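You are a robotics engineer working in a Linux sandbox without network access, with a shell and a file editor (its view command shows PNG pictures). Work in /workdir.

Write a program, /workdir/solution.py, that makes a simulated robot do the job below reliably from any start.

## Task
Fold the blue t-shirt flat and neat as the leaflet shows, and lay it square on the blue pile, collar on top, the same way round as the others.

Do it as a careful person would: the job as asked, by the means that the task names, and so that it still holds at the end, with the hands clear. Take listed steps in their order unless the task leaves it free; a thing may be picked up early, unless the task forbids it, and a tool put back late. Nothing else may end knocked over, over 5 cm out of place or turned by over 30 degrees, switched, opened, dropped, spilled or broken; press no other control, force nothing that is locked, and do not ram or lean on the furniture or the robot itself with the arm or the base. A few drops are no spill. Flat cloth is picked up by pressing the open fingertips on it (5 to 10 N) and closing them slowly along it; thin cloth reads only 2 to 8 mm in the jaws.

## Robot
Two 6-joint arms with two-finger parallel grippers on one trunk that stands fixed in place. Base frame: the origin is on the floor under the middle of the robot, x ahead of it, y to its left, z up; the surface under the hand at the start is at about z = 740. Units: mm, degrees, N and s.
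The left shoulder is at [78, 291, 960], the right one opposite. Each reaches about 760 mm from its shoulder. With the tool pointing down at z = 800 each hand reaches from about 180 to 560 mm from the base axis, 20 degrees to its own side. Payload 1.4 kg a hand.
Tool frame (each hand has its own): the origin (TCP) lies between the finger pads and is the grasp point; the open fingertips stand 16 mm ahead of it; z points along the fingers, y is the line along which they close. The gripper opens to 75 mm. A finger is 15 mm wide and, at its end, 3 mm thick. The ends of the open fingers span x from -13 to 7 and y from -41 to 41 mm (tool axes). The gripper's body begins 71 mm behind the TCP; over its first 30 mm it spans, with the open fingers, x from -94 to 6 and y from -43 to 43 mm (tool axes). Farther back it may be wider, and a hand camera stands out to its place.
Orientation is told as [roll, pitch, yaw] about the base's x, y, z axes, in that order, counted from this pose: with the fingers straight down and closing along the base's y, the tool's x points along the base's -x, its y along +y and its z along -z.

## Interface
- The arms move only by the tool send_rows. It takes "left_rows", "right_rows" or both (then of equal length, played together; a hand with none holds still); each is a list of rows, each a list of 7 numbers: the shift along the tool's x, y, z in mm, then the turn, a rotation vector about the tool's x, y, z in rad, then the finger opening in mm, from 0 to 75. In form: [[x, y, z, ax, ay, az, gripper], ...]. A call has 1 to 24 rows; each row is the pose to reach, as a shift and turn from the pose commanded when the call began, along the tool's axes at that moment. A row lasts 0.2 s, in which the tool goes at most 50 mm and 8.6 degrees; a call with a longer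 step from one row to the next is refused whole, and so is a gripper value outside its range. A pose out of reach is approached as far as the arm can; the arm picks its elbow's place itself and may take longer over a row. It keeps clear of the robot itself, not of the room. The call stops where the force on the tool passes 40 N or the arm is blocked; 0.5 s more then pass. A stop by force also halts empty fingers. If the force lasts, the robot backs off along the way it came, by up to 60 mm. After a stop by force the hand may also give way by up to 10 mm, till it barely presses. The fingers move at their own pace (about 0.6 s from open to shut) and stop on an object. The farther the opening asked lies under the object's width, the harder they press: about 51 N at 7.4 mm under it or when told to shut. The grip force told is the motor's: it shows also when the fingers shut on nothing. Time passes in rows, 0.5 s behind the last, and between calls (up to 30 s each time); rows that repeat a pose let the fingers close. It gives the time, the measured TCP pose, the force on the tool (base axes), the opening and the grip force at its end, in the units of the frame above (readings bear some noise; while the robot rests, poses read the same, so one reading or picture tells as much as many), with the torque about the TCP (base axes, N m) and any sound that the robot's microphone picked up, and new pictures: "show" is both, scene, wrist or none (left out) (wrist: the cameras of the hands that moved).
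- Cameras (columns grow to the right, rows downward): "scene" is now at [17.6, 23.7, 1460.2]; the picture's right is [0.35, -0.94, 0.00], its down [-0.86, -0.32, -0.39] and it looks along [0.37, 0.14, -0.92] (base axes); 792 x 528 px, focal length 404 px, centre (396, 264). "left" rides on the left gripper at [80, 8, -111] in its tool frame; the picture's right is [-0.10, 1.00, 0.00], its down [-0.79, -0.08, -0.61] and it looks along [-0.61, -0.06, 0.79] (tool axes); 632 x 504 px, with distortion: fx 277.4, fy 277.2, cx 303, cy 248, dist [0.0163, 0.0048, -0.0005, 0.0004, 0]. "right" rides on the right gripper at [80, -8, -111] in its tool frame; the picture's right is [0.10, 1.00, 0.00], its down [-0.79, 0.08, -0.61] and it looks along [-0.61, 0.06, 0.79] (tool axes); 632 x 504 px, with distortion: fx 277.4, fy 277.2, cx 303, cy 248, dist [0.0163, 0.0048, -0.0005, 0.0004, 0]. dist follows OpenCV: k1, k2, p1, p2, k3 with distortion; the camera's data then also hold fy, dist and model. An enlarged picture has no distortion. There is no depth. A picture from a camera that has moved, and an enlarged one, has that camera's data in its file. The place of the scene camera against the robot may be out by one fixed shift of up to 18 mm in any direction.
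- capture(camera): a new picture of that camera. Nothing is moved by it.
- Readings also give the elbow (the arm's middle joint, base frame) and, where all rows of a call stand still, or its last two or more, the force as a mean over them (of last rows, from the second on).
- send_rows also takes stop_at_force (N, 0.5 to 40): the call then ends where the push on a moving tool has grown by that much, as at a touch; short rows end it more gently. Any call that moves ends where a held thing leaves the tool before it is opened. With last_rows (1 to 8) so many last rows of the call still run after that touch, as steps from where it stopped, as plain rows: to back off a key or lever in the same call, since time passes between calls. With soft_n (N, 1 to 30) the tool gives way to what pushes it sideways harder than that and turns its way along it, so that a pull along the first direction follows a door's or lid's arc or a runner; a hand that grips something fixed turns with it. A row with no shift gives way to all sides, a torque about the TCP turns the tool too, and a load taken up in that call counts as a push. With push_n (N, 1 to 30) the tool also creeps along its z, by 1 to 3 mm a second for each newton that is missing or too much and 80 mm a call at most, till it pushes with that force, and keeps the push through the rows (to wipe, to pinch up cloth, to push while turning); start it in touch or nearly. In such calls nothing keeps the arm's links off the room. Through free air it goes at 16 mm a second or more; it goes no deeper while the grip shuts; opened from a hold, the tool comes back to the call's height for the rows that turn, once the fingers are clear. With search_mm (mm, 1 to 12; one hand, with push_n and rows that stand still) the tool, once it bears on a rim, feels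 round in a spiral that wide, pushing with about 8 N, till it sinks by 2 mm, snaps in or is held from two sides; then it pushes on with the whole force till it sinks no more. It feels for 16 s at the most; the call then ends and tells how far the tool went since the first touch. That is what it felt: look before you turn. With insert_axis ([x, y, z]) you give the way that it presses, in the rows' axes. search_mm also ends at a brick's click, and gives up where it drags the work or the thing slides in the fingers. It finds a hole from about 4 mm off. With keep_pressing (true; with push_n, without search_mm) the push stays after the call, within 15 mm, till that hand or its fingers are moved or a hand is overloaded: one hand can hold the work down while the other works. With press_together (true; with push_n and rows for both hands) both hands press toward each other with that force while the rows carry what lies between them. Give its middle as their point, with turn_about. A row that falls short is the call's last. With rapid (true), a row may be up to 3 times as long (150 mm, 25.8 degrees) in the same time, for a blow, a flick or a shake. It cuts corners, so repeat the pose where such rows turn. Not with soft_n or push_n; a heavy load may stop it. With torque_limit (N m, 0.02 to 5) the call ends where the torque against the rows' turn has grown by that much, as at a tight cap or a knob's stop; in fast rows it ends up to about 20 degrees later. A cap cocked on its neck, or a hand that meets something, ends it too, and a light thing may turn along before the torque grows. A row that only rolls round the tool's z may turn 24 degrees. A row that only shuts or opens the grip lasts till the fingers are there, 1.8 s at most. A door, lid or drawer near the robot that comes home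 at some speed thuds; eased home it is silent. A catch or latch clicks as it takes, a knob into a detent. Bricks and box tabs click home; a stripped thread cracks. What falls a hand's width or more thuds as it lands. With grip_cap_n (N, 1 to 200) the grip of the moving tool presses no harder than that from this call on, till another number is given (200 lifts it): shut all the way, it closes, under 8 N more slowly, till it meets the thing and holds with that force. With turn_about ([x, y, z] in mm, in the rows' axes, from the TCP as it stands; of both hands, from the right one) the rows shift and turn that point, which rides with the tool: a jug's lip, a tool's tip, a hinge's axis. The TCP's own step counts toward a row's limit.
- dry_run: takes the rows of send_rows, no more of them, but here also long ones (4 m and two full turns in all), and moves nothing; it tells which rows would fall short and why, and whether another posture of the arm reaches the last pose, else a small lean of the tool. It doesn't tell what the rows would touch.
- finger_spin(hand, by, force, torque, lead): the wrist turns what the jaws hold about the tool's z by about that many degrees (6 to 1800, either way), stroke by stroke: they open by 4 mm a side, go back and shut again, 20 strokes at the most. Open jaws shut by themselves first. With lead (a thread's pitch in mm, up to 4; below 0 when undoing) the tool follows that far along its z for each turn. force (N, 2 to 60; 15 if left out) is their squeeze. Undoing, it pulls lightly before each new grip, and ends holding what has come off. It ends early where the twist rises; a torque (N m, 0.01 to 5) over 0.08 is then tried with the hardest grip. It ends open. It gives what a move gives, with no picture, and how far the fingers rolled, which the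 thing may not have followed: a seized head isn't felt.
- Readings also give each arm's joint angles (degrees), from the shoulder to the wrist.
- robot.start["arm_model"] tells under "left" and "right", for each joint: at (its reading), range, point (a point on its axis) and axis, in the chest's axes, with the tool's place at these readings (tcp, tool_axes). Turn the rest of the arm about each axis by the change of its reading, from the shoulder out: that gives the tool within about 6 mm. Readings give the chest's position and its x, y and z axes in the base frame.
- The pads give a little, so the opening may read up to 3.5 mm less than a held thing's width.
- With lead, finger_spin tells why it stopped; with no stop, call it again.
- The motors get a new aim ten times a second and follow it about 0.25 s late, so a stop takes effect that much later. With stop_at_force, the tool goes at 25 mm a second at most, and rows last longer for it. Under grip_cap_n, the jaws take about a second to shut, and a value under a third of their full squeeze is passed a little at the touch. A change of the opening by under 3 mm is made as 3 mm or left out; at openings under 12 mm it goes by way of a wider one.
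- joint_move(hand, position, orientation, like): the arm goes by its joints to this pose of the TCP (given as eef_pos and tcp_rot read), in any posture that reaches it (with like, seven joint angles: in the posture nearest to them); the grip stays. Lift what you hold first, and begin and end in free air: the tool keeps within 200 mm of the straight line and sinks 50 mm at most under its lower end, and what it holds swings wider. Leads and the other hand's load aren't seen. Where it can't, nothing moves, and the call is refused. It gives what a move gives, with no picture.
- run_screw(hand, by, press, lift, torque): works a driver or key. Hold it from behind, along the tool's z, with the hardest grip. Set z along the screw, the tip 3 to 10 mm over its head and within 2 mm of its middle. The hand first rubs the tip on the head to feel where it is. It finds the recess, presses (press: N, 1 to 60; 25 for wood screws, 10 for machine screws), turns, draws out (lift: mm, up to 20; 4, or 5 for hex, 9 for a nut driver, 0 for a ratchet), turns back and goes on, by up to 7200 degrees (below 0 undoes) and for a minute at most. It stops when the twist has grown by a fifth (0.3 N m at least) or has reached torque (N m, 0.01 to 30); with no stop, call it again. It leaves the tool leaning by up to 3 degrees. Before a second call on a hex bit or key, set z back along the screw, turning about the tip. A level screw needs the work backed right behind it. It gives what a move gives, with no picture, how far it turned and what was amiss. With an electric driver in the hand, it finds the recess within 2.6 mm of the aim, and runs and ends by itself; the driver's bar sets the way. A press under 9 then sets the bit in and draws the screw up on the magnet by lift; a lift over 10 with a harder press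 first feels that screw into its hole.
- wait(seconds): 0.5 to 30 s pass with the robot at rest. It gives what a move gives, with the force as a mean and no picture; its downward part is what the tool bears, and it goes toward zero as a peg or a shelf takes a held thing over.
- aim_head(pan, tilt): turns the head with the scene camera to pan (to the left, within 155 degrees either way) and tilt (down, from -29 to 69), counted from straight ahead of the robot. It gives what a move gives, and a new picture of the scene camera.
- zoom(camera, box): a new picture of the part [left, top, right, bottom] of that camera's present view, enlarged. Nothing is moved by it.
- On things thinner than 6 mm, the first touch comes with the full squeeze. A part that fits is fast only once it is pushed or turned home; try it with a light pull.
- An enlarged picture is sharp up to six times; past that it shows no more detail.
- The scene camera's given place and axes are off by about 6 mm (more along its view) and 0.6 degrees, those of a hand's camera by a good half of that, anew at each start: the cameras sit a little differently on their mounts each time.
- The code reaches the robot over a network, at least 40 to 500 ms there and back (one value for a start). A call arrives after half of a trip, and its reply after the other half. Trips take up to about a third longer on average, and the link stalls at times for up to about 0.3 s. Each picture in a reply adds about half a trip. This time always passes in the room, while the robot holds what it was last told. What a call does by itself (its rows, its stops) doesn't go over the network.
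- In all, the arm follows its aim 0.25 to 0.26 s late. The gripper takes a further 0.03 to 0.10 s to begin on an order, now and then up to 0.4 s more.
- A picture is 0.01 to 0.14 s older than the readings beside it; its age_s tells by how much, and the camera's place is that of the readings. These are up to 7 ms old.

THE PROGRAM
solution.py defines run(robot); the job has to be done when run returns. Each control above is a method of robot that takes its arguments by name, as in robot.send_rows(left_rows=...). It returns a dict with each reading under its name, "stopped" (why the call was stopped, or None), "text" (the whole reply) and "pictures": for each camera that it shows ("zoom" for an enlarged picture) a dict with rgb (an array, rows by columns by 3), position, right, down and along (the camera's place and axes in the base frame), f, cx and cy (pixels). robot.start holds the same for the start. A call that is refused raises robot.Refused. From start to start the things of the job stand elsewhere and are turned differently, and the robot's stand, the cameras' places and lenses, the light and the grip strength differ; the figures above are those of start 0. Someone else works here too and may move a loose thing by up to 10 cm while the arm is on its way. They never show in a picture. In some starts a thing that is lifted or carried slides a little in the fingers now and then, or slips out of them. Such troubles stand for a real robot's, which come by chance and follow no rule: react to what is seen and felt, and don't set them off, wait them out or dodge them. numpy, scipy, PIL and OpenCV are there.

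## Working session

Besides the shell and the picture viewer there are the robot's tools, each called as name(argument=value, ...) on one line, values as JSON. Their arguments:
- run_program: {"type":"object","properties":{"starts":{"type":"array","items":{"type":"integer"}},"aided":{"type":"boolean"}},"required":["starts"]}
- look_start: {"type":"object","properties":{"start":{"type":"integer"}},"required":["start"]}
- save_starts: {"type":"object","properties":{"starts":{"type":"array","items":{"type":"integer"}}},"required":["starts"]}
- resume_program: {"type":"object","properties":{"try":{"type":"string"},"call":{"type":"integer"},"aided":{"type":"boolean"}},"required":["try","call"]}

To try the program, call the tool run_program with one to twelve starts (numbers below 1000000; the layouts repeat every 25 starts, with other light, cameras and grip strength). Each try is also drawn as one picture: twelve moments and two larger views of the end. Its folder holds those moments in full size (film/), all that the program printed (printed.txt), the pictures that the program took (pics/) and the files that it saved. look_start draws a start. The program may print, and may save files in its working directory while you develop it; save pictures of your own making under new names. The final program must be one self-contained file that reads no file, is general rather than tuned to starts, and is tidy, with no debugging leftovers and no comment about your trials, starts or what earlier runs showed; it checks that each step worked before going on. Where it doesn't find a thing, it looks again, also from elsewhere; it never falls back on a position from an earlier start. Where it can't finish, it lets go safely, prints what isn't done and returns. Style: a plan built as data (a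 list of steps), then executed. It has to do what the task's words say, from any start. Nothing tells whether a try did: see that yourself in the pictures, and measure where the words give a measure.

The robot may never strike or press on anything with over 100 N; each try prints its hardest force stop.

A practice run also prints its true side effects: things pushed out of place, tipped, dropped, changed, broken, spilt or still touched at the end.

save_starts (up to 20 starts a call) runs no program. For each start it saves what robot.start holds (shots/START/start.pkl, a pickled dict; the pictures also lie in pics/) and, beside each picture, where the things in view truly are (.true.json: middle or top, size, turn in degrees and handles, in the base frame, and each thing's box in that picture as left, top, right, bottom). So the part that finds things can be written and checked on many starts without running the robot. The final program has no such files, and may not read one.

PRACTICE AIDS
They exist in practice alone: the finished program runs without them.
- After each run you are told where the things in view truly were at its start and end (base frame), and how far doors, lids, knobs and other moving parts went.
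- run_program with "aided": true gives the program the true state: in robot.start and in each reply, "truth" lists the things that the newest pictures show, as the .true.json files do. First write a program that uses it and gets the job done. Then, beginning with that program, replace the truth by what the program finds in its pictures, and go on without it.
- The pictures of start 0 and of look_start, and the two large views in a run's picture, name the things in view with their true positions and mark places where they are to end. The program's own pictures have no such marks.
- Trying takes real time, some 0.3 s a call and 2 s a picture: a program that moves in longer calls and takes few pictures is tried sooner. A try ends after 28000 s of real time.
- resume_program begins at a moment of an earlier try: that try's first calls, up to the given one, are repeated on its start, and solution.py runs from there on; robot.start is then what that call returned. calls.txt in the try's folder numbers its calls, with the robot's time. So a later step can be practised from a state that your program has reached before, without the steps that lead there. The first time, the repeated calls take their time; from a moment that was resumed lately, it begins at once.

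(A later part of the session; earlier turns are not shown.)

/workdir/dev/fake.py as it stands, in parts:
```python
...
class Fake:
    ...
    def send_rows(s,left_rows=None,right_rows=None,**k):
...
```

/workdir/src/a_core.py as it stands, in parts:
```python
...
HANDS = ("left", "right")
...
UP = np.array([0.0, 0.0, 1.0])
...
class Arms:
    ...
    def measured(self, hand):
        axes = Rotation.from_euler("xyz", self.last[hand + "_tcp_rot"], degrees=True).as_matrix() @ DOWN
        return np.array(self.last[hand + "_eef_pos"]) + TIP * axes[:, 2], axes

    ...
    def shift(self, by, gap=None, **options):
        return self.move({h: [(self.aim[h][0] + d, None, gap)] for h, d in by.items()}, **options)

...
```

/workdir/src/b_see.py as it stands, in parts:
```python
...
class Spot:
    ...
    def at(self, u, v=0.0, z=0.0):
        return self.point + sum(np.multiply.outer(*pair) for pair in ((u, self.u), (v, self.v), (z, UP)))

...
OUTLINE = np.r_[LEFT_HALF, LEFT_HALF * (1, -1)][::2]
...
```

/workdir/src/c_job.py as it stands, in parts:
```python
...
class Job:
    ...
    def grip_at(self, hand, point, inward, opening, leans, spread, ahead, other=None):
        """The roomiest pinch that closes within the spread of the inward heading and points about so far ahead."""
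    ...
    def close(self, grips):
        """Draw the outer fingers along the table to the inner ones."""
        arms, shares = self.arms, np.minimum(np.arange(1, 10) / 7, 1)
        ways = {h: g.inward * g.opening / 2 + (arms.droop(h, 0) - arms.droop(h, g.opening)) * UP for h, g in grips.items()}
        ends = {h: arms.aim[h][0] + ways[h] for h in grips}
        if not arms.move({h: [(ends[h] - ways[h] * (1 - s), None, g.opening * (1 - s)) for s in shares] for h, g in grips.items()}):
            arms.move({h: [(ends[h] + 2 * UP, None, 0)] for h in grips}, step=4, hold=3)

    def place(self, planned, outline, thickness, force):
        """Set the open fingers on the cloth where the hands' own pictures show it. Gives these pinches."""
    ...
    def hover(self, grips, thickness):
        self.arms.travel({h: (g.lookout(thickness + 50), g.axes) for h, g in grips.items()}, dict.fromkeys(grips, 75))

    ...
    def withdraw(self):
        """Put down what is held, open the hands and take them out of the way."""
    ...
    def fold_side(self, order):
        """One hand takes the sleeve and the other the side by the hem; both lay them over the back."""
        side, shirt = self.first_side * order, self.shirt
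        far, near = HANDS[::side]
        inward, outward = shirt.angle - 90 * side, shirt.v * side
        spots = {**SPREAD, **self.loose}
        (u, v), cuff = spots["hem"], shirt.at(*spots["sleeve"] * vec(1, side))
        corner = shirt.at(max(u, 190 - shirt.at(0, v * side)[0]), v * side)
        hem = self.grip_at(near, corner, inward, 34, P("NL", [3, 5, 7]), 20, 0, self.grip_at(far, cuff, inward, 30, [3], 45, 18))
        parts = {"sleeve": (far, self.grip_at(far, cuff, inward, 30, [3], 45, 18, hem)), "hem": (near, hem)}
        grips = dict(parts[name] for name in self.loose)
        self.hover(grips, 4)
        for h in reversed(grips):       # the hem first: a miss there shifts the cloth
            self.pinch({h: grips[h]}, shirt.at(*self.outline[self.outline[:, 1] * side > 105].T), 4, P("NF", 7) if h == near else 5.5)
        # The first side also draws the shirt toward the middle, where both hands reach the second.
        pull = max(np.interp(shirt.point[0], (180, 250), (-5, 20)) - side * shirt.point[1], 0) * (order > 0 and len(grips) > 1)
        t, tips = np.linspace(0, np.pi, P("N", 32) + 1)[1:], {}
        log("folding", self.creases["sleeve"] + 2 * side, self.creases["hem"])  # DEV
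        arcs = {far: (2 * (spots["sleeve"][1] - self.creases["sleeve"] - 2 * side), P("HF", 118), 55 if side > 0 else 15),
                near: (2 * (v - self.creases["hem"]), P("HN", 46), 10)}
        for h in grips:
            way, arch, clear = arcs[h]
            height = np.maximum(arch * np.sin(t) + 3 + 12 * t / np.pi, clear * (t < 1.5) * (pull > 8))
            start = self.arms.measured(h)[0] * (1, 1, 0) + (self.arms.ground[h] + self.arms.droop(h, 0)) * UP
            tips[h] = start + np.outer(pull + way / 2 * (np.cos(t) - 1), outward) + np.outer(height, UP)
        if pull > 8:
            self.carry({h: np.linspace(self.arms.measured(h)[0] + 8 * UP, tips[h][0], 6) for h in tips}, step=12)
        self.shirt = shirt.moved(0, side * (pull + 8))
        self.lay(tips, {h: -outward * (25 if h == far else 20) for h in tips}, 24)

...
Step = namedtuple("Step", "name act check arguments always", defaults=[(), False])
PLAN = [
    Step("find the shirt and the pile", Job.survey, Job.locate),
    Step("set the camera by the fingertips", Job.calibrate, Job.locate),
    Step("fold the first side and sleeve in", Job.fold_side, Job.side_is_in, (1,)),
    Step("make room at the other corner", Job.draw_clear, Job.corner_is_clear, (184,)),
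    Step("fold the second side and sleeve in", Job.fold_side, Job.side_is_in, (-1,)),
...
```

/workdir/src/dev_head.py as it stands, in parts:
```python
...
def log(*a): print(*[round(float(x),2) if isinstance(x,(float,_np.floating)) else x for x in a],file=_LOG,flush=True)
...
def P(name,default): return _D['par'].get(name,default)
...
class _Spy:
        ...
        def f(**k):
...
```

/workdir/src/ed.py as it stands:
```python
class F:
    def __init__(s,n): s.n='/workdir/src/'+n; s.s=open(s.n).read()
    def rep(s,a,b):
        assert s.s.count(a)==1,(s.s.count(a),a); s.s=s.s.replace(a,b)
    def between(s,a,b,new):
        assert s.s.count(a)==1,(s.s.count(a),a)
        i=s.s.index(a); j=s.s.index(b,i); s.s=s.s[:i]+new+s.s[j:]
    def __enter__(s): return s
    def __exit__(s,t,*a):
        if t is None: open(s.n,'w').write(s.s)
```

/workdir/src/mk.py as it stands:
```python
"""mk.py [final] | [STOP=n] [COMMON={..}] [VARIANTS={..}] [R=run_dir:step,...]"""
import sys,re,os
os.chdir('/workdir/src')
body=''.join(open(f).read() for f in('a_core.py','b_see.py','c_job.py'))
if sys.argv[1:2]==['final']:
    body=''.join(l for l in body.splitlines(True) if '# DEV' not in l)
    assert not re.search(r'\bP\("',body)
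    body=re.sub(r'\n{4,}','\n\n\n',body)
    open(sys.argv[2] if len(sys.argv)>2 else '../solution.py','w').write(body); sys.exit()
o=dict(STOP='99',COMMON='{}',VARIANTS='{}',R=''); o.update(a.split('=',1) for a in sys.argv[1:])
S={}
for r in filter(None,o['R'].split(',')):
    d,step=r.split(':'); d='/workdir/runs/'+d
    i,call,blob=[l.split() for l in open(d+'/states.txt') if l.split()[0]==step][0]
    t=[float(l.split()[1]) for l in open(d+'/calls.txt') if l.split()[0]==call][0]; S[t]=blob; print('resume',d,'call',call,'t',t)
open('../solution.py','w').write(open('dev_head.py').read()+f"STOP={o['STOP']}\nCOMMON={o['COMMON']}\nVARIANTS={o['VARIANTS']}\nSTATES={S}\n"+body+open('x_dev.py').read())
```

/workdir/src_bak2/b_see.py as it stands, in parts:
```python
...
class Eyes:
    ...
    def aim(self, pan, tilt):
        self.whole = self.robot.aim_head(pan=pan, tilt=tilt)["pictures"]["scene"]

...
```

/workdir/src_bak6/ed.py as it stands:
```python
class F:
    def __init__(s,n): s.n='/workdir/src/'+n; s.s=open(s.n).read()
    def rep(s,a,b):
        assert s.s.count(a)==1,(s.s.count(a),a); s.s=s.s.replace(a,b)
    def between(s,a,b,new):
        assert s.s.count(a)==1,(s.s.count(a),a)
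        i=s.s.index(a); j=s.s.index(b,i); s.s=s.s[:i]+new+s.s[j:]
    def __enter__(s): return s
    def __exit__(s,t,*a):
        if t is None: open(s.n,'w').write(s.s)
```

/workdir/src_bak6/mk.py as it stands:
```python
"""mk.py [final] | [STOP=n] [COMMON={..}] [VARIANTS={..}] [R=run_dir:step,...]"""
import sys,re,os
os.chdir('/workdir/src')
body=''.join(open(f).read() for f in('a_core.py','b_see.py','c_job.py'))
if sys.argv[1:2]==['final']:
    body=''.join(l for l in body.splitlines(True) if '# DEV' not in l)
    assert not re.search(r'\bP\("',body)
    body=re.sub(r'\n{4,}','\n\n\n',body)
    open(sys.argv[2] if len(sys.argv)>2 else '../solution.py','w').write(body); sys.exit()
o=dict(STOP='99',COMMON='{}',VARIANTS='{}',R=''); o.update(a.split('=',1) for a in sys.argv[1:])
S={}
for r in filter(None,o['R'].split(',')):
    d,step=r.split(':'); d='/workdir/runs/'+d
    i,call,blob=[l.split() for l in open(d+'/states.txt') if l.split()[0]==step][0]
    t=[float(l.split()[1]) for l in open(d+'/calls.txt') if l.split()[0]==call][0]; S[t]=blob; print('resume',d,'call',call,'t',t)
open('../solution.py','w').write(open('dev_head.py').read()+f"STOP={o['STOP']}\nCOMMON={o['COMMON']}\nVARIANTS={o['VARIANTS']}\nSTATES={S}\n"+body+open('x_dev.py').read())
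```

```bash
cd /workdir/src; python3 - <<'E'
from ed import F
with F('c_job.py') as f:
    f.rep('P("NL", [3, 5, 7])','P("NL", [3])')
    f.rep('P("NF", 7)','P("NF", 5.5)')
E
cat > x_dev.py <<'E'

def _test(self, order):
    for side in (self.first_side, -self.first_side):
        shirt=self.shirt; far,near=HANDS[::side]; v=P("NV",133); inward=shirt.angle-90*side
        corner=shirt.at(max(20,190-shirt.at(0,v*side)[0]),v*side)
        if side!=self.first_side and side*corner[1]>135: break
        cuff=shirt.at(330,226*side)
        g=self.grip_at(near,corner,inward,P("NO",34),P("NL",[3]),20,0,self.grip_at(far,cuff,inward,30,[3],45,18))
        self.hover({near:g},4)
        gs=self.place({near:g},shirt.at(*OUTLINE[OUTLINE[:,1]*side>105].T),4,P("NF",5.5)); F=self.arms.last[near+'_force'][2]
        self.close(gs); gap=self.arms.last[near+'_finger_gap']; F2=self.arms.last[near+'_force'][2]; err=self.arms.measured(near)[0]-self.arms.aim[near][0]
        self.arms.shift({near:35*UP+10*g.inward}); 
        log('TEST',near,corner[:2],'F',F,F2,'err',err,'gap',gap,self.arms.last[near+'_finger_gap'])
        self.arms.last=self.arms.robot.send_rows(**{near+'_rows':[[0,0,0,0,0,0,0]]},show='wrist')
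        self.withdraw()
PLAN[2]=Step('test',_test,lambda *a:True,(1,))
E
python3 mk.py STOP=2 'COMMON={"NL":[2],"NF":10.5}'
```

```text
(no output)
```

run_program(starts=[189,212,183,210,219,185,144,150])

```text
start 189: the program ran to its end; ended at 18 s after 9 calls; force stops 0; side effects: none; picture: runs/048_start189/film.png
truly, at the start (base frame, mm): blue t-shirt middle [528.0, 100.0, 742.0], its own corners (two of the hem, then the upper outer ends) [[297.0, -67.0, 742.0], [297.0, 266.0, 742.0], [643.0, 352.0, 743.0], [643.0, -152.0, 743.0]], the middle of its top edge [731.0, 100.0, 742.0], 100% lying open; folded blue t-shirt middle [423.0, 475.0, 771.0], turned -90.0 degrees; folded blue t-shirt middle [433.0, 477.0, 750.0], turned -93.0 degrees
truly, at the end (base frame, mm): blue t-shirt middle [528.0, 100.0, 742.0], its own corners (two of the hem, then the upper outer ends) [[297.0, -67.0, 742.0], [297.0, 266.0, 742.0], [643.0, 352.0, 743.0], [643.0, -152.0, 743.0]], the middle of its top edge [731.0, 100.0, 742.0], 100% lying open; red pillar candle middle [337.0, 720.0, 771.0], turned 90.0 degrees; folded blue t-shirt middle [423.0, 475.0, 771.0], turned -90.0 degrees; folded blue t-shirt middle [433.0, 477.0, 750.0], turned -93.0 degrees; candle socket middle [337.0, 805.0, 748.0], turned 90.0 degrees
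Could not test: no clear way for the arms.
Not done: test

start 212: the program ran to its end; ended at 19 s after 9 calls; force stops 0; side effects: none; picture: runs/048_start212/film.png
truly, at the start (base frame, mm): blue t-shirt middle [528.0, 100.0, 742.0], its own corners (two of the hem, then the upper outer ends) [[297.0, -66.0, 742.0], [296.0, 267.0, 742.0], [643.0, 353.0, 743.0], [643.0, -152.0, 743.0]], the middle of its top edge [731.0, 100.0, 742.0], 100% lying open; folded blue t-shirt middle [468.0, 488.0, 771.0], turned -60.0 degrees; folded blue t-shirt middle [474.0, 493.0, 750.0], turned -63.0 degrees
truly, at the end (base frame, mm): blue t-shirt middle [528.0, 100.0, 742.0], its own corners (two of the hem, then the upper outer ends) [[297.0, -66.0, 742.0], [296.0, 267.0, 742.0], [643.0, 353.0, 743.0], [643.0, -152.0, 743.0]], the middle of its top edge [731.0, 100.0, 742.0], 100% lying open; red pillar candle middle [337.0, 720.0, 771.0], turned 90.0 degrees; folded blue t-shirt middle [468.0, 488.0, 771.0], turned -60.0 degrees; folded blue t-shirt middle [474.0, 493.0, 750.0], turned -63.0 degrees; candle socket middle [337.0, 805.0, 748.0], turned 90.0 degrees
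Could not test: no clear way for the arms.
Not done: test

start 183: the program ran to its end; ended at 18 s after 9 calls; force stops 0; side effects: none; picture: runs/048_start183/film.png
truly, at the start (base frame, mm): blue t-shirt middle [528.0, 50.0, 742.0], its own corners (two of the hem, then the upper outer ends) [[297.0, -117.0, 742.0], [297.0, 216.0, 742.0], [643.0, 302.0, 743.0], [643.0, -202.0, 743.0]], the middle of its top edge [731.0, 50.0, 742.0], 100% lying open; folded blue t-shirt middle [528.0, 471.0, 771.0], turned -62.0 degrees; folded blue t-shirt middle [535.0, 475.0, 750.0], turned -65.0 degrees
truly, at the end (base frame, mm): blue t-shirt middle [528.0, 50.0, 742.0], its own corners (two of the hem, then the upper outer ends) [[297.0, -117.0, 742.0], [297.0, 216.0, 742.0], [643.0, 302.0, 743.0], [643.0, -202.0, 743.0]], the middle of its top edge [731.0, 50.0, 742.0], 100% lying open; red pillar candle middle [337.0, 670.0, 771.0], turned 90.0 degrees; candle socket middle [337.0, 755.0, 748.0], turned 90.0 degrees; top frame middle [452.0, 710.0, 746.0], turned -90.0 degrees
Could not test: no clear way for the arms.
Not done: test

start 210: the program ran to its end; ended at 19 s after 9 calls; force stops 0; side effects: none; picture: runs/048_start210/film.png
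truly, at the start (base frame, mm): blue t-shirt middle [431.0, -143.0, 742.0], its own corners (two of the hem, then the upper outer ends) [[210.0, -323.0, 742.0], [190.0, 9.0, 741.0], [530.0, 116.0, 743.0], [562.0, -387.0, 743.0]], the middle of its top edge [633.0, -130.0, 742.0], 100% lying open; folded blue t-shirt middle [385.0, 347.0, 771.0], turned -103.0 degrees; folded blue t-shirt middle [395.0, 346.0, 750.0], turned -106.0 degrees
truly, at the end (base frame, mm): blue t-shirt middle [431.0, -143.0, 742.0], its own corners (two of the hem, then the upper outer ends) [[210.0, -323.0, 742.0], [190.0, 9.0, 741.0], [530.0, 116.0, 743.0], [562.0, -387.0, 743.0]], the middle of its top edge [633.0, -130.0, 742.0], 100% lying open; red pillar candle middle [287.0, 520.0, 771.0], turned 90.0 degrees; candle socket middle [287.0, 605.0, 748.0], turned 90.0 degrees; top frame middle [402.0, 560.0, 746.0], turned -90.0 degrees; folded blue t-shirt middle [385.0, 347.0, 771.0], turned -103.0 degrees; folded blue t-shirt middle [395.0, 346.0, 750.0], turned -106.0 degrees; lantern base middle [407.0, 730.0, 752.0], turned -90.0 degrees
Could not test: no clear way for the arms.
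Not done: test

start 219: the program ran to its end; ended at 22 s after 9 calls; force stops 0; side effects: none; picture: runs/048_start219/film.png
truly, at the start (base frame, mm): blue t-shirt middle [410.0, -55.0, 742.0], its own corners (two of the hem, then the upper outer ends) [[176.0, -218.0, 742.0], [181.0, 115.0, 742.0], [529.0, 196.0, 743.0], [521.0, -309.0, 743.0]], the middle of its top edge [613.0, -58.0, 742.0], 100% lying open; folded blue t-shirt middle [327.0, 365.0, 771.0], turned -113.0 degrees; folded blue t-shirt middle [336.0, 370.0, 750.0], turned -116.0 degrees
truly, at the end (base frame, mm): blue t-shirt middle [410.0, -55.0, 742.0], its own corners (two of the hem, then the upper outer ends) [[176.0, -218.0, 742.0], [181.0, 115.0, 742.0], [529.0, 196.0, 743.0], [521.0, -309.0, 743.0]], the middle of its top edge [613.0, -58.0, 742.0], 100% lying open; red pillar candle middle [237.0, 570.0, 771.0], turned 90.0 degrees; candle socket middle [237.0, 655.0, 748.0], turned 90.0 degrees; folded blue t-shirt middle [327.0, 365.0, 771.0], turned -113.0 degrees; top frame middle [352.0, 610.0, 746.0], turned -90.0 degrees; folded blue t-shirt middle [336.0, 370.0, 750.0], turned -116.0 degrees; lantern base middle [357.0, 780.0, 752.0], turned -90.0 degrees; lantern roof middle [497.0, 610.0, 772.0], turned -90.0 degrees
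Could not test: no clear way for the arms.
Not done: test

start 185: the program ran to its end; ended at 20 s after 9 calls; force stops 0; side effects: none; picture: runs/048_start185/film.png
truly, at the start (base frame, mm): blue t-shirt middle [431.0, -143.0, 742.0], its own corners (two of the hem, then the upper outer ends) [[210.0, -323.0, 742.0], [190.0, 9.0, 741.0], [530.0, 116.0, 743.0], [562.0, -387.0, 743.0]], the middle of its top edge [633.0, -130.0, 742.0], 100% lying open; folded blue t-shirt middle [385.0, 347.0, 771.0], turned -103.0 degrees; folded blue t-shirt middle [395.0, 346.0, 750.0], turned -106.0 degrees
truly, at the end (base frame, mm): blue t-shirt middle [431.0, -143.0, 742.0], its own corners (two of the hem, then the upper outer ends) [[210.0, -323.0, 742.0], [190.0, 9.0, 741.0], [530.0, 116.0, 743.0], [562.0, -387.0, 743.0]], the middle of its top edge [633.0, -130.0, 742.0], 100% lying open; red pillar candle middle [287.0, 520.0, 771.0], turned 90.0 degrees; candle socket middle [287.0, 605.0, 748.0], turned 90.0 degrees; top frame middle [402.0, 560.0, 746.0], turned -90.0 degrees; folded blue t-shirt middle [385.0, 347.0, 771.0], turned -103.0 degrees; folded blue t-shirt middle [395.0, 346.0, 750.0], turned -106.0 degrees; lantern base middle [407.0, 730.0, 752.0], turned -90.0 degrees
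Could not test: no clear way for the arms.
Not done: test

start 144: the program ran to its end; ended at 19 s after 9 calls; force stops 0; side effects: none; picture: runs/048_start144/film.png
truly, at the start (base frame, mm): blue t-shirt middle [410.0, -55.0, 742.0], its own corners (two of the hem, then the upper outer ends) [[176.0, -218.0, 742.0], [181.0, 115.0, 742.0], [529.0, 195.0, 743.0], [521.0, -309.0, 743.0]], the middle of its top edge [613.0, -58.0, 742.0], 100% lying open; folded blue t-shirt middle [327.0, 365.0, 771.0], turned -113.0 degrees; folded blue t-shirt middle [336.0, 370.0, 750.0], turned -116.0 degrees
truly, at the end (base frame, mm): blue t-shirt middle [410.0, -55.0, 742.0], its own corners (two of the hem, then the upper outer ends) [[176.0, -218.0, 742.0], [181.0, 115.0, 742.0], [529.0, 195.0, 743.0], [521.0, -309.0, 743.0]], the middle of its top edge [613.0, -58.0, 742.0], 100% lying open; red pillar candle middle [237.0, 570.0, 771.0], turned 90.0 degrees; candle socket middle [237.0, 655.0, 748.0], turned 90.0 degrees; folded blue t-shirt middle [327.0, 365.0, 771.0], turned -113.0 degrees; top frame middle [352.0, 610.0, 746.0], turned -90.0 degrees; folded blue t-shirt middle [336.0, 370.0, 750.0], turned -116.0 degrees; lantern base middle [357.0, 780.0, 752.0], turned -90.0 degrees; lantern roof middle [497.0, 610.0, 772.0], turned -90.0 degrees
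Could not test: no clear way for the arms.
Not done: test

start 150: the program ran to its end; ended at 18 s after 9 calls; force stops 0; side effects: none; picture: runs/048_start150/film.png
truly, at the start (base frame, mm): blue t-shirt middle [484.0, 55.0, 742.0], its own corners (two of the hem, then the upper outer ends) [[269.0, -133.0, 742.0], [238.0, 199.0, 741.0], [575.0, 316.0, 743.0], [622.0, -186.0, 743.0]], the middle of its top edge [686.0, 73.0, 742.0], 100% lying open; folded blue t-shirt middle [532.0, 446.0, 771.0], turned -89.0 degrees; folded blue t-shirt middle [542.0, 450.0, 750.0], turned -92.0 degrees
truly, at the end (base frame, mm): blue t-shirt middle [484.0, 55.0, 742.0], its own corners (two of the hem, then the upper outer ends) [[269.0, -133.0, 742.0], [238.0, 199.0, 741.0], [575.0, 316.0, 743.0], [622.0, -186.0, 743.0]], the middle of its top edge [686.0, 73.0, 742.0], 100% lying open; red pillar candle middle [337.0, 670.0, 771.0], turned 90.0 degrees; candle socket middle [337.0, 755.0, 748.0], turned 90.0 degrees; top frame middle [452.0, 710.0, 746.0], turned -90.0 degrees
Could not test: no clear way for the arms.
Not done: test
```

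```bash
cd /workdir/src; wc -l *.py; cat a_core.py
```

```text
  324 a_core.py
  266 b_see.py
  637 c_job.py
   47 dev_head.py
   23 e1.py
   10 ed.py
   44 fake.py
   12 fin.py
    8 flm.py
   15 fw.py
   22 hc.py
   14 hem.py
   24 lay.py
    4 lib.py
   16 mk.py
   24 ms.py
   14 pin.py
   22 pr.py
   26 row.py
   17 sd.py
   28 sheet.py
   22 sides.py
   12 sl.py
   20 ws2.py
   45 wsee.py
   16 x_dev.py
 1712 total
from collections import namedtuple
from contextlib import suppress
from itertools import cycle, repeat

import numpy as np
import cv2
from scipy.spatial.transform import Rotation

HANDS = ("left", "right")
SIDE = {"left": 1, "right": -1}
OTHER = {"left": "right", "right": "left"}
UP = np.array([0.0, 0.0, 1.0])
DOWN = np.diag([-1.0, 1.0, -1.0])   # tool axes with the fingers straight down
TABLE = 740.0
ROWS = 24                           # in one call
TIP = 16.0                          # fingertips ahead of the TCP


class Failed(Exception):
    """A step could not be done."""


class Missed(Failed):
    """An action went wrong in a way that another look and try may mend."""


def vec(*a):
    return np.array(a, float)


def dot(a, b):
    return (a * b).sum(-1)


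def heading(deg):
    return vec(np.cos(np.radians(deg)), np.sin(np.radians(deg)), 0)


def wrap(deg, period=360.0):
    return (deg + period / 2) % period - period / 2


def ori(yaw=0.0, tilt=0.0, spin=0.0):
    """Tool axes: fingers down, spun about themselves, tilted to point ahead, then turned by yaw."""
    a = np.stack(np.broadcast_arrays(yaw, -np.asarray(tilt), spin), -1)
    m = Rotation.from_euler("ZYZ", a.reshape(-1, 3), degrees=True).as_matrix()
    return m.reshape(a.shape[:-1] + (3, 3)) @ DOWN


def turn(axis, deg):
    return Rotation.from_rotvec(np.radians(deg) * np.asarray(axis, float)).as_matrix()


def angle_between(a, b):
    return np.degrees(np.arccos(np.clip(((a * b).sum((-1, -2)) - 1) / 2, -1, 1)))


def blend(a, b, shares):
    """Orientations on the way from a to b (b may be a stack); the shares come last."""
    w = Rotation.from_matrix((a.T @ b).reshape(-1, 3, 3)).as_rotvec()
    w = w[:, None] * np.asarray(shares, float)[:, None]
    return (a @ Rotation.from_rotvec(w.reshape(-1, 3)).as_matrix()).reshape(b.shape[:-2] + (-1, 3, 3))


def pose_between(poses, place):
    """The (tip, axes, gap) at a place along a list of them."""
    i = min(int(place), len(poses) - 2)
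    (p0, r0, g0), (p1, r1, g1), share = poses[i], poses[i + 1], place - i
    return p0 + (p1 - p0) * share, blend(r0, r1, [share])[0], g0 + (g1 - g0) * share


# ---------------------------------------------------------------- the arms' shape

SHOULDER_OUT, UPPER, FORE, FORE_UP, WRIST = 20.0, 264.0, 245.0, 60.0, 74.0
WRIST_IN_TOOL = vec(-44.3, 0, -166.3 - TIP)
CAMERA_IN_TOOL = vec(80, 0, -111 - TIP)
PLATE = (vec(-200, -440, 700), vec(166, 440, 840))      # the stand that carries both arms
HAND_BALLS = np.array([[97, 0, -128, 24], [50, 0, -132, 12], [-15, -22, -102, 24], [-15, 22, -102, 24],
                       [-72, -22, -102, 24], [-72, 22, -102, 24], [-20, -32, -76, 18], [-20, 32, -76, 18],
                       [-44, 0, -141, 36], [-44, 0, -182, 38], [-44, 0, -87, 41], [-10, 0, -40, 14]], float)
RADII = np.r_[50, 50, 42, 42, 42, 48, 68, 55, 50, 45, 40, 40, 40, 36, 36, HAND_BALLS[:, 3]]
KEEP_OFF = np.r_[[12] * 19, [22] * 4, [12] * 4]          # from the stand
OUTER = slice(8, None)                                  # forearm, wrist and hand; the last two cover the fingers


def arm_base(hand):
    return vec(60, 300 * SIDE[hand], 960)


def posture(hand, tip, axes):
    """Elbow-up solution: joint angles, margin to the joints' ends and balls that cover the arm."""
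    tip, x = np.broadcast_arrays(tip, axes[..., 0])
    axes = np.broadcast_to(axes, tip.shape + (3,))
    y, z = axes[..., 1], axes[..., 2]
    base = arm_base(hand)
    wrist = tip + axes @ WRIST_IN_TOOL
    q1 = np.arctan2(wrist[..., 1] - base[1], wrist[..., 0] - base[0])
    out = np.stack([np.cos(q1), np.sin(q1), 0 * q1], -1)
    side = np.cross(UP, out)
    link = z - dot(z, side)[..., None] * side
    link /= np.linalg.norm(link, axis=-1, keepdims=True) + 1e-9
    back = np.cross(link, side)
    shoulder, pitch = base + SHOULDER_OUT * out, wrist - WRIST * link
    far, high = dot(pitch - shoulder, out), (pitch - shoulder)[..., 2]
    span, fore = np.hypot(far, high), np.hypot(FORE, FORE_UP)
    a = np.arctan2(high, far) + np.arccos(np.clip((UPPER**2 + span**2 - fore**2) / (2 * UPPER * span), -1, 1))
    elbow = shoulder + UPPER * (np.cos(a)[..., None] * out + np.sin(a)[..., None] * UP)
    b = np.arctan2((pitch - elbow)[..., 2], dot(pitch - elbow, out)) - np.arctan2(FORE_UP, FORE)
    q = np.degrees(np.stack([q1, np.pi / 2 - a, a - b, b - np.arctan2(link[..., 2], dot(link, out)),
                             np.arcsin(np.clip(dot(z, side), -1, 1)),
                             np.arctan2(dot(y, back), -dot(x, back))], -1))
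    margin = np.minimum((vec(140, 88, 175, 88, 88, 118) - abs(q)).min(-1), (UPPER + fore - span) / 1.5)
    crook = elbow + FORE_UP * (np.cos(b)[..., None] * UP - np.sin(b)[..., None] * out)
    balls = [base - 70 * UP + 0 * out]
    balls += [shoulder + (elbow - shoulder) * t for t in np.linspace(0, 1, 6)]
    balls += [crook + (pitch - crook) * t for t in np.linspace(0, 1, 6)]
    balls += [wrist + 40 * back, wrist + 70 * back]
    on_hand = tip[..., None, :] + np.einsum("...ij,kj->...ki", axes, HAND_BALLS[:, :3])
    return q, margin, np.concatenate([np.stack(balls, -2), on_hand], -2)


def pose_at(hand, q):
    """Fingertip and tool axes at these joint angles."""
    out, side = heading(q[0]), heading(q[0] + 90)
    upper, fore, link = (turn(side, d) @ out for d in (q[1] - 90, q[1] + q[2] - 90, q[1] + q[2] + q[3] - 90))
    back = np.cross(link, side)
    z = turn(back, q[4]) @ link
    x = turn(z, q[5]) @ -back
    axes = np.stack([x, np.cross(z, x), z], -1)
    wrist = (arm_base(hand) + SHOULDER_OUT * out + UPPER * upper + FORE * fore
             + FORE_UP * np.cross(fore, side) + WRIST * link)
    return wrist - axes @ WRIST_IN_TOOL, axes


def box_gap(points, low, high):
    return np.linalg.norm(np.maximum(np.maximum(low - points, points - high), 0), axis=-1)


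def arm_gap(a, b):
    gaps = np.linalg.norm(a[..., :, None, :] - b[..., None, :, :], axis=-1) - RADII[:, None] - RADII
    return gaps.min((-1, -2))


def grid(*ranges):
    return [g.ravel() for g in np.meshgrid(*ranges, indexing="ij")]


class Arms:
    """Moves both hands along fingertip paths that are checked against the robot and the room."""

    def __init__(self, robot):
        self.robot, self.last = robot, robot.start
        self.aim = {h: self.measured(h) for h in HANDS}
        self.gap = {h: min(75.0, self.last[h + "_finger_gap"]) for h in HANDS}
        self.obstacles, self.ground = {}, dict.fromkeys(HANDS, TABLE)

    def measured(self, hand):
        axes = Rotation.from_euler("xyz", self.last[hand + "_tcp_rot"], degrees=True).as_matrix() @ DOWN
        return np.array(self.last[hand + "_eef_pos"]) + TIP * axes[:, 2], axes

    def balls(self, hand):
        return posture(hand, *self.aim[hand])[2]

    def slack(self, hand, tip, axes):
        """Least room to spare (0 is just enough) to joint ends, stand, table and other things."""
        _, margin, balls = posture(hand, tip, axes)
        outer, radii = balls[..., OUTER, :], RADII[OUTER]
        room = [3 * (margin - 3), (box_gap(outer, *PLATE) - radii - KEEP_OFF[OUTER]).min(-1),
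                (outer[..., 2] - radii)[..., :-2].min(-1) - TABLE - 12]
        for centre, frame, half in self.obstacles.values():
            room.append((box_gap((outer - centre) @ frame, -half, half) - radii)[..., :-2].min(-1) - 10)
        return np.min(room, 0), balls

    def choose(self, hand, tips, options, cost, other=None):
        """Index and spare room of the best run of orientations (one per tip): cheap and roomy."""
        order = np.argsort(cost)
        best = (np.inf, None, None)
        for i in range(0, len(order), 100):
            part = order[i:i + 100]
            if cost[part[0]] >= best[0]:
                break
            room, balls = self.slack(hand, tips[part] if tips.ndim == 3 else tips, options[part])
            room = room.min(-1)
            if other is not None:
                keep = room > -25
                room[keep] = np.minimum(room[keep], (arm_gap(balls[keep], other).min(-1) - 20) / 2)
            total = cost[part] + 0.6 * np.maximum(18 - room, 0) + 20 * np.maximum(-room, 0)
            best = min(best, (total.min(), part[total.argmin()], room[total.argmin()]), key=lambda b: b[0])
        return best[1:]

    def move(self, paths, step=30.0, hold=0, smooth=False, **options):
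        """Play {hand: [(tip, axes, gap), ...]} together; None keeps a value. True if played in full."""
        knots = {h: [(*self.aim[h], self.gap[h])] for h in paths}
        for h, path in paths.items():
            for goal in path:
                knots[h].append(tuple(old if new is None else new for new, old in zip(goal, knots[h][-1])))
        spans = np.max([[max(np.linalg.norm(a[0] - b[0]) / step, angle_between(a[1], b[1]) / 7.5, 0.01)
                         for a, b in zip(k, k[1:])] for k in knots.values()], 0)
        marks = np.r_[0, np.cumsum(spans if smooth else np.ceil(spans - 1e-3))]
        places = np.interp(np.linspace(0, marks[-1], int(np.ceil(marks[-1])) + 1)[1:], marks, np.arange(len(marks)))
        places = np.r_[places, places[-1:].repeat(hold)]
        ROWS = _D.get("film") or 24  # DEV
        for first in range(0, len(places), ROWS):
            poses = {h: [pose_between(knots[h], place) for place in places[first:first + ROWS]] for h in paths}
            self.last = self.robot.send_rows(**{h + "_rows": [self.row(h, *p) for p in poses[h]] for h in paths}, **options)
            cut_short = self.last["stopped"] or "out of reach" in self.last["text"]
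            for h in paths:
                tip, axes, self.gap[h] = poses[h][-1]
                self.aim[h] = (tip, axes)
                if cut_short and np.linalg.norm(self.measured(h)[0] - tip) > 4:
                    self.aim[h] = self.measured(h)
            trace(self, paths)  # DEV
            if self.last["stopped"]:
                return False
        return True

    def row(self, hand, tip, axes, gap):
        tip0, axes0 = self.aim[hand]
        shift = axes0.T @ ((tip - TIP * axes[:, 2]) - (tip0 - TIP * axes0[:, 2]))
        spin = Rotation.from_matrix(axes0.T @ axes).as_rotvec()
        return [*map(float, shift), *map(float, spin), float(np.clip(gap, 0, 75))]

    def shift(self, by, gap=None, **options):
        return self.move({h: [(self.aim[h][0] + d, None, gap)] for h, d in by.items()}, **options)

    def course(self, tips, wanted, shares=None):
        """Poses along {hand: tips}, in which each tool turns as near to its wanted axes as there is room."""
        turns = np.stack(grid(*[np.arange(-75, 76, 15.0)] * 3), -1)
        turns = turns[np.linalg.norm(turns, axis=1) <= 100]
        hands, poses = list(tips), {}
        balls = {h: None if h in tips else self.balls(h) for h in HANDS}
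        for h in hands + hands[:-1]:
            ends = Rotation.from_rotvec(np.radians(turns)).as_matrix() @ wanted[h]
            options = blend(self.aim[h][1], ends, np.linspace(0, 1, len(tips[h]) + 1)[1:] if shares is None else shares)
            i, room = self.choose(h, tips[h], options, np.linalg.norm(turns * (1, 1, 2), axis=1), balls[OTHER[h]])
            log("course", h, turns[i], "room", round(room))  # DEV
            balls[h] = posture(h, tips[h], options[i])[2]
            poses[h] = [(tip, axes, None) for tip, axes in zip(tips[h], options[i])]
        return poses

    def lift(self, hands, height=55.0):
        tips = {h: self.aim[h][0] + np.outer([0.5, 1], height * UP) for h in hands}
        return self.move(self.course(tips, {h: self.aim[h][1] for h in hands}), step=20)

    def press(self, hands, force=4.5):
        """Lower the fingertips till each hand bears on what lies below, and note the height felt there."""
        free = {h: min(self.last[h + "_force"][2], 1.0) for h in hands}
        stride = {h: np.clip(np.hypot(*(self.aim[h][0] - arm_base(h))[:2]) / 150, 2, 3.5) for h in hands}
        for _ in range(24):
            load = {h: self.last[h + "_force"][2] - free[h] for h in hands}
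            steps = {h: -stride[h] * (1 if load[h] < force - 2.5 else 0.5) * UP for h in hands if load[h] < force}
            if not steps:
                for h in hands:
                    self.ground[h] = self.measured(h)[0][2] - self.droop(h, self.gap[h])
                if hard := [h for h in hands if self.last[h + "_force"][2] > force + 4.5]:
                    self.shift(dict.fromkeys(hard, 0.8 * UP))
                return
            self.shift(steps)
            free.update({h: -np.inf for h in hands if h not in steps})
        raise Missed("the fingertips did not meet the table")

    def droop(self, hand, gap):
        """How far the lowest corner of the fingertips stands under the point between them."""
        x, y, _ = self.aim[hand][1][2]
        return max(13 * x, -7 * x) + abs(y) * gap / 2

    def holds(self, hand, least=0.3):
        return self.gap[hand] == 0 and self.last[hand + "_finger_gap"] > least

    def routes(self, hand, goal, count=12):
        """Ways to the goal by the joints, straight or by a raised pose, the shortest first."""
        q0, q1 = posture(hand, *self.aim[hand])[0], posture(hand, *goal)[0]
        stations = [[]]
        for reach, height, tilt in ((330, 900, 10), (420, 900, 20), (280, 960, 5), (480, 950, 35)):
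            def raised(q, spin):
                tip = (arm_base(hand) + reach * heading(q[0])) * vec(1, 1, 0) + height * UP
                return np.r_[posture(hand, tip, ori(q[0], tilt))[0][:5], spin]
            stations += [[raised((q0 + q1) / 2, (q0[5] + q1[5]) / 2)], [raised(q1, q1[5])], [raised(q0, q0[5])],
                         [raised(q0, q0[5]), raised(q1, q1[5])]]
        found = []
        for via in stations:
            knots = np.array([q0, *via, q1])
            length = np.r_[0, np.cumsum(np.linalg.norm(np.diff(knots, axis=0) * vec(2, 1, 1, .6, .6, .4), axis=1) + 1e-6)]
            at = np.linspace(0, length[-1], count + 1)[1:]
            poses = [pose_at(hand, q) for q in np.stack([np.interp(at, length, k) for k in knots.T], -1)]
            tips, axes = np.array([p[0] for p in poses]), np.array([p[1] for p in poses])
            room, balls = self.slack(hand, tips, axes)
            floor = min(self.aim[hand][0][2], goal[0][2], TABLE + 110) - 4
            ends = min(self.slack(hand, *self.aim[hand])[0], room[-1], 0)
            found.append((min(room.min() - ends + 3, tips[:, 2].min() - floor, 0), length[-1], poses, balls))
        return sorted(found, key=lambda r: (-r[0], r[1]))

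    def travel(self, goals, gap=None, tries=3):
        """Take the hands through free air to {hand: (tip, axes)}, together where that is clear."""
        goals = {h: g for h, g in goals.items()
                 if np.linalg.norm(g[0] - self.aim[h][0]) > 1 or angle_between(g[1], self.aim[h][1]) > 1}
        if not goals:
            return
        ways = {h: self.routes(h, g)[:4] if (g := goals.get(h)) else [(0, 0, None, self.balls(h)[None])]
                for h in HANDS}
        plans = []
        for a in ways["left"]:
            for b in ways["right"]:
                for extra, order, pairs in (
                        (0, [HANDS], [(a[3], b[3])]),
                        (100, [HANDS[:1], HANDS[1:]], [(a[3], self.balls("right")), (a[3][-1], b[3])]),
                        (100, [HANDS[1:], HANDS[:1]], [(self.balls("left"), b[3]), (a[3], b[3][-1])])):
                    room = min(a[0], b[0], *(arm_gap(*p).min() - 15 for p in pairs))
                    plans.append((-room, a[1] + b[1] + extra, order, {"left": a[2], "right": b[2]}))
        lack, _, order, poses = min(plans, key=lambda p: p[:2])
        if lack > 0 or len(order) > 1: log("travel lack", lack, order)  # DEV
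        if lack > 12:
            raise Failed("no clear way for the arms")
        for group in order:
            paths = {h: [(*p, (gap or {}).get(h)) for p in poses[h]] for h in group if h in goals}
            if paths and not self.move(paths, step=48, smooth=True):
                if tries == 1:
                    raise Failed("an arm was stopped on its way")
                self.lift(list(paths), 30)
                return self.travel(goals, gap, tries - 1)
        astray = [h for h in goals if np.linalg.norm(self.measured(h)[0] - goals[h][0]) > 7]
        if astray and tries > 1:
            self.aim.update({h: self.measured(h) for h in astray})
            self.travel(goals, gap, 1)
```

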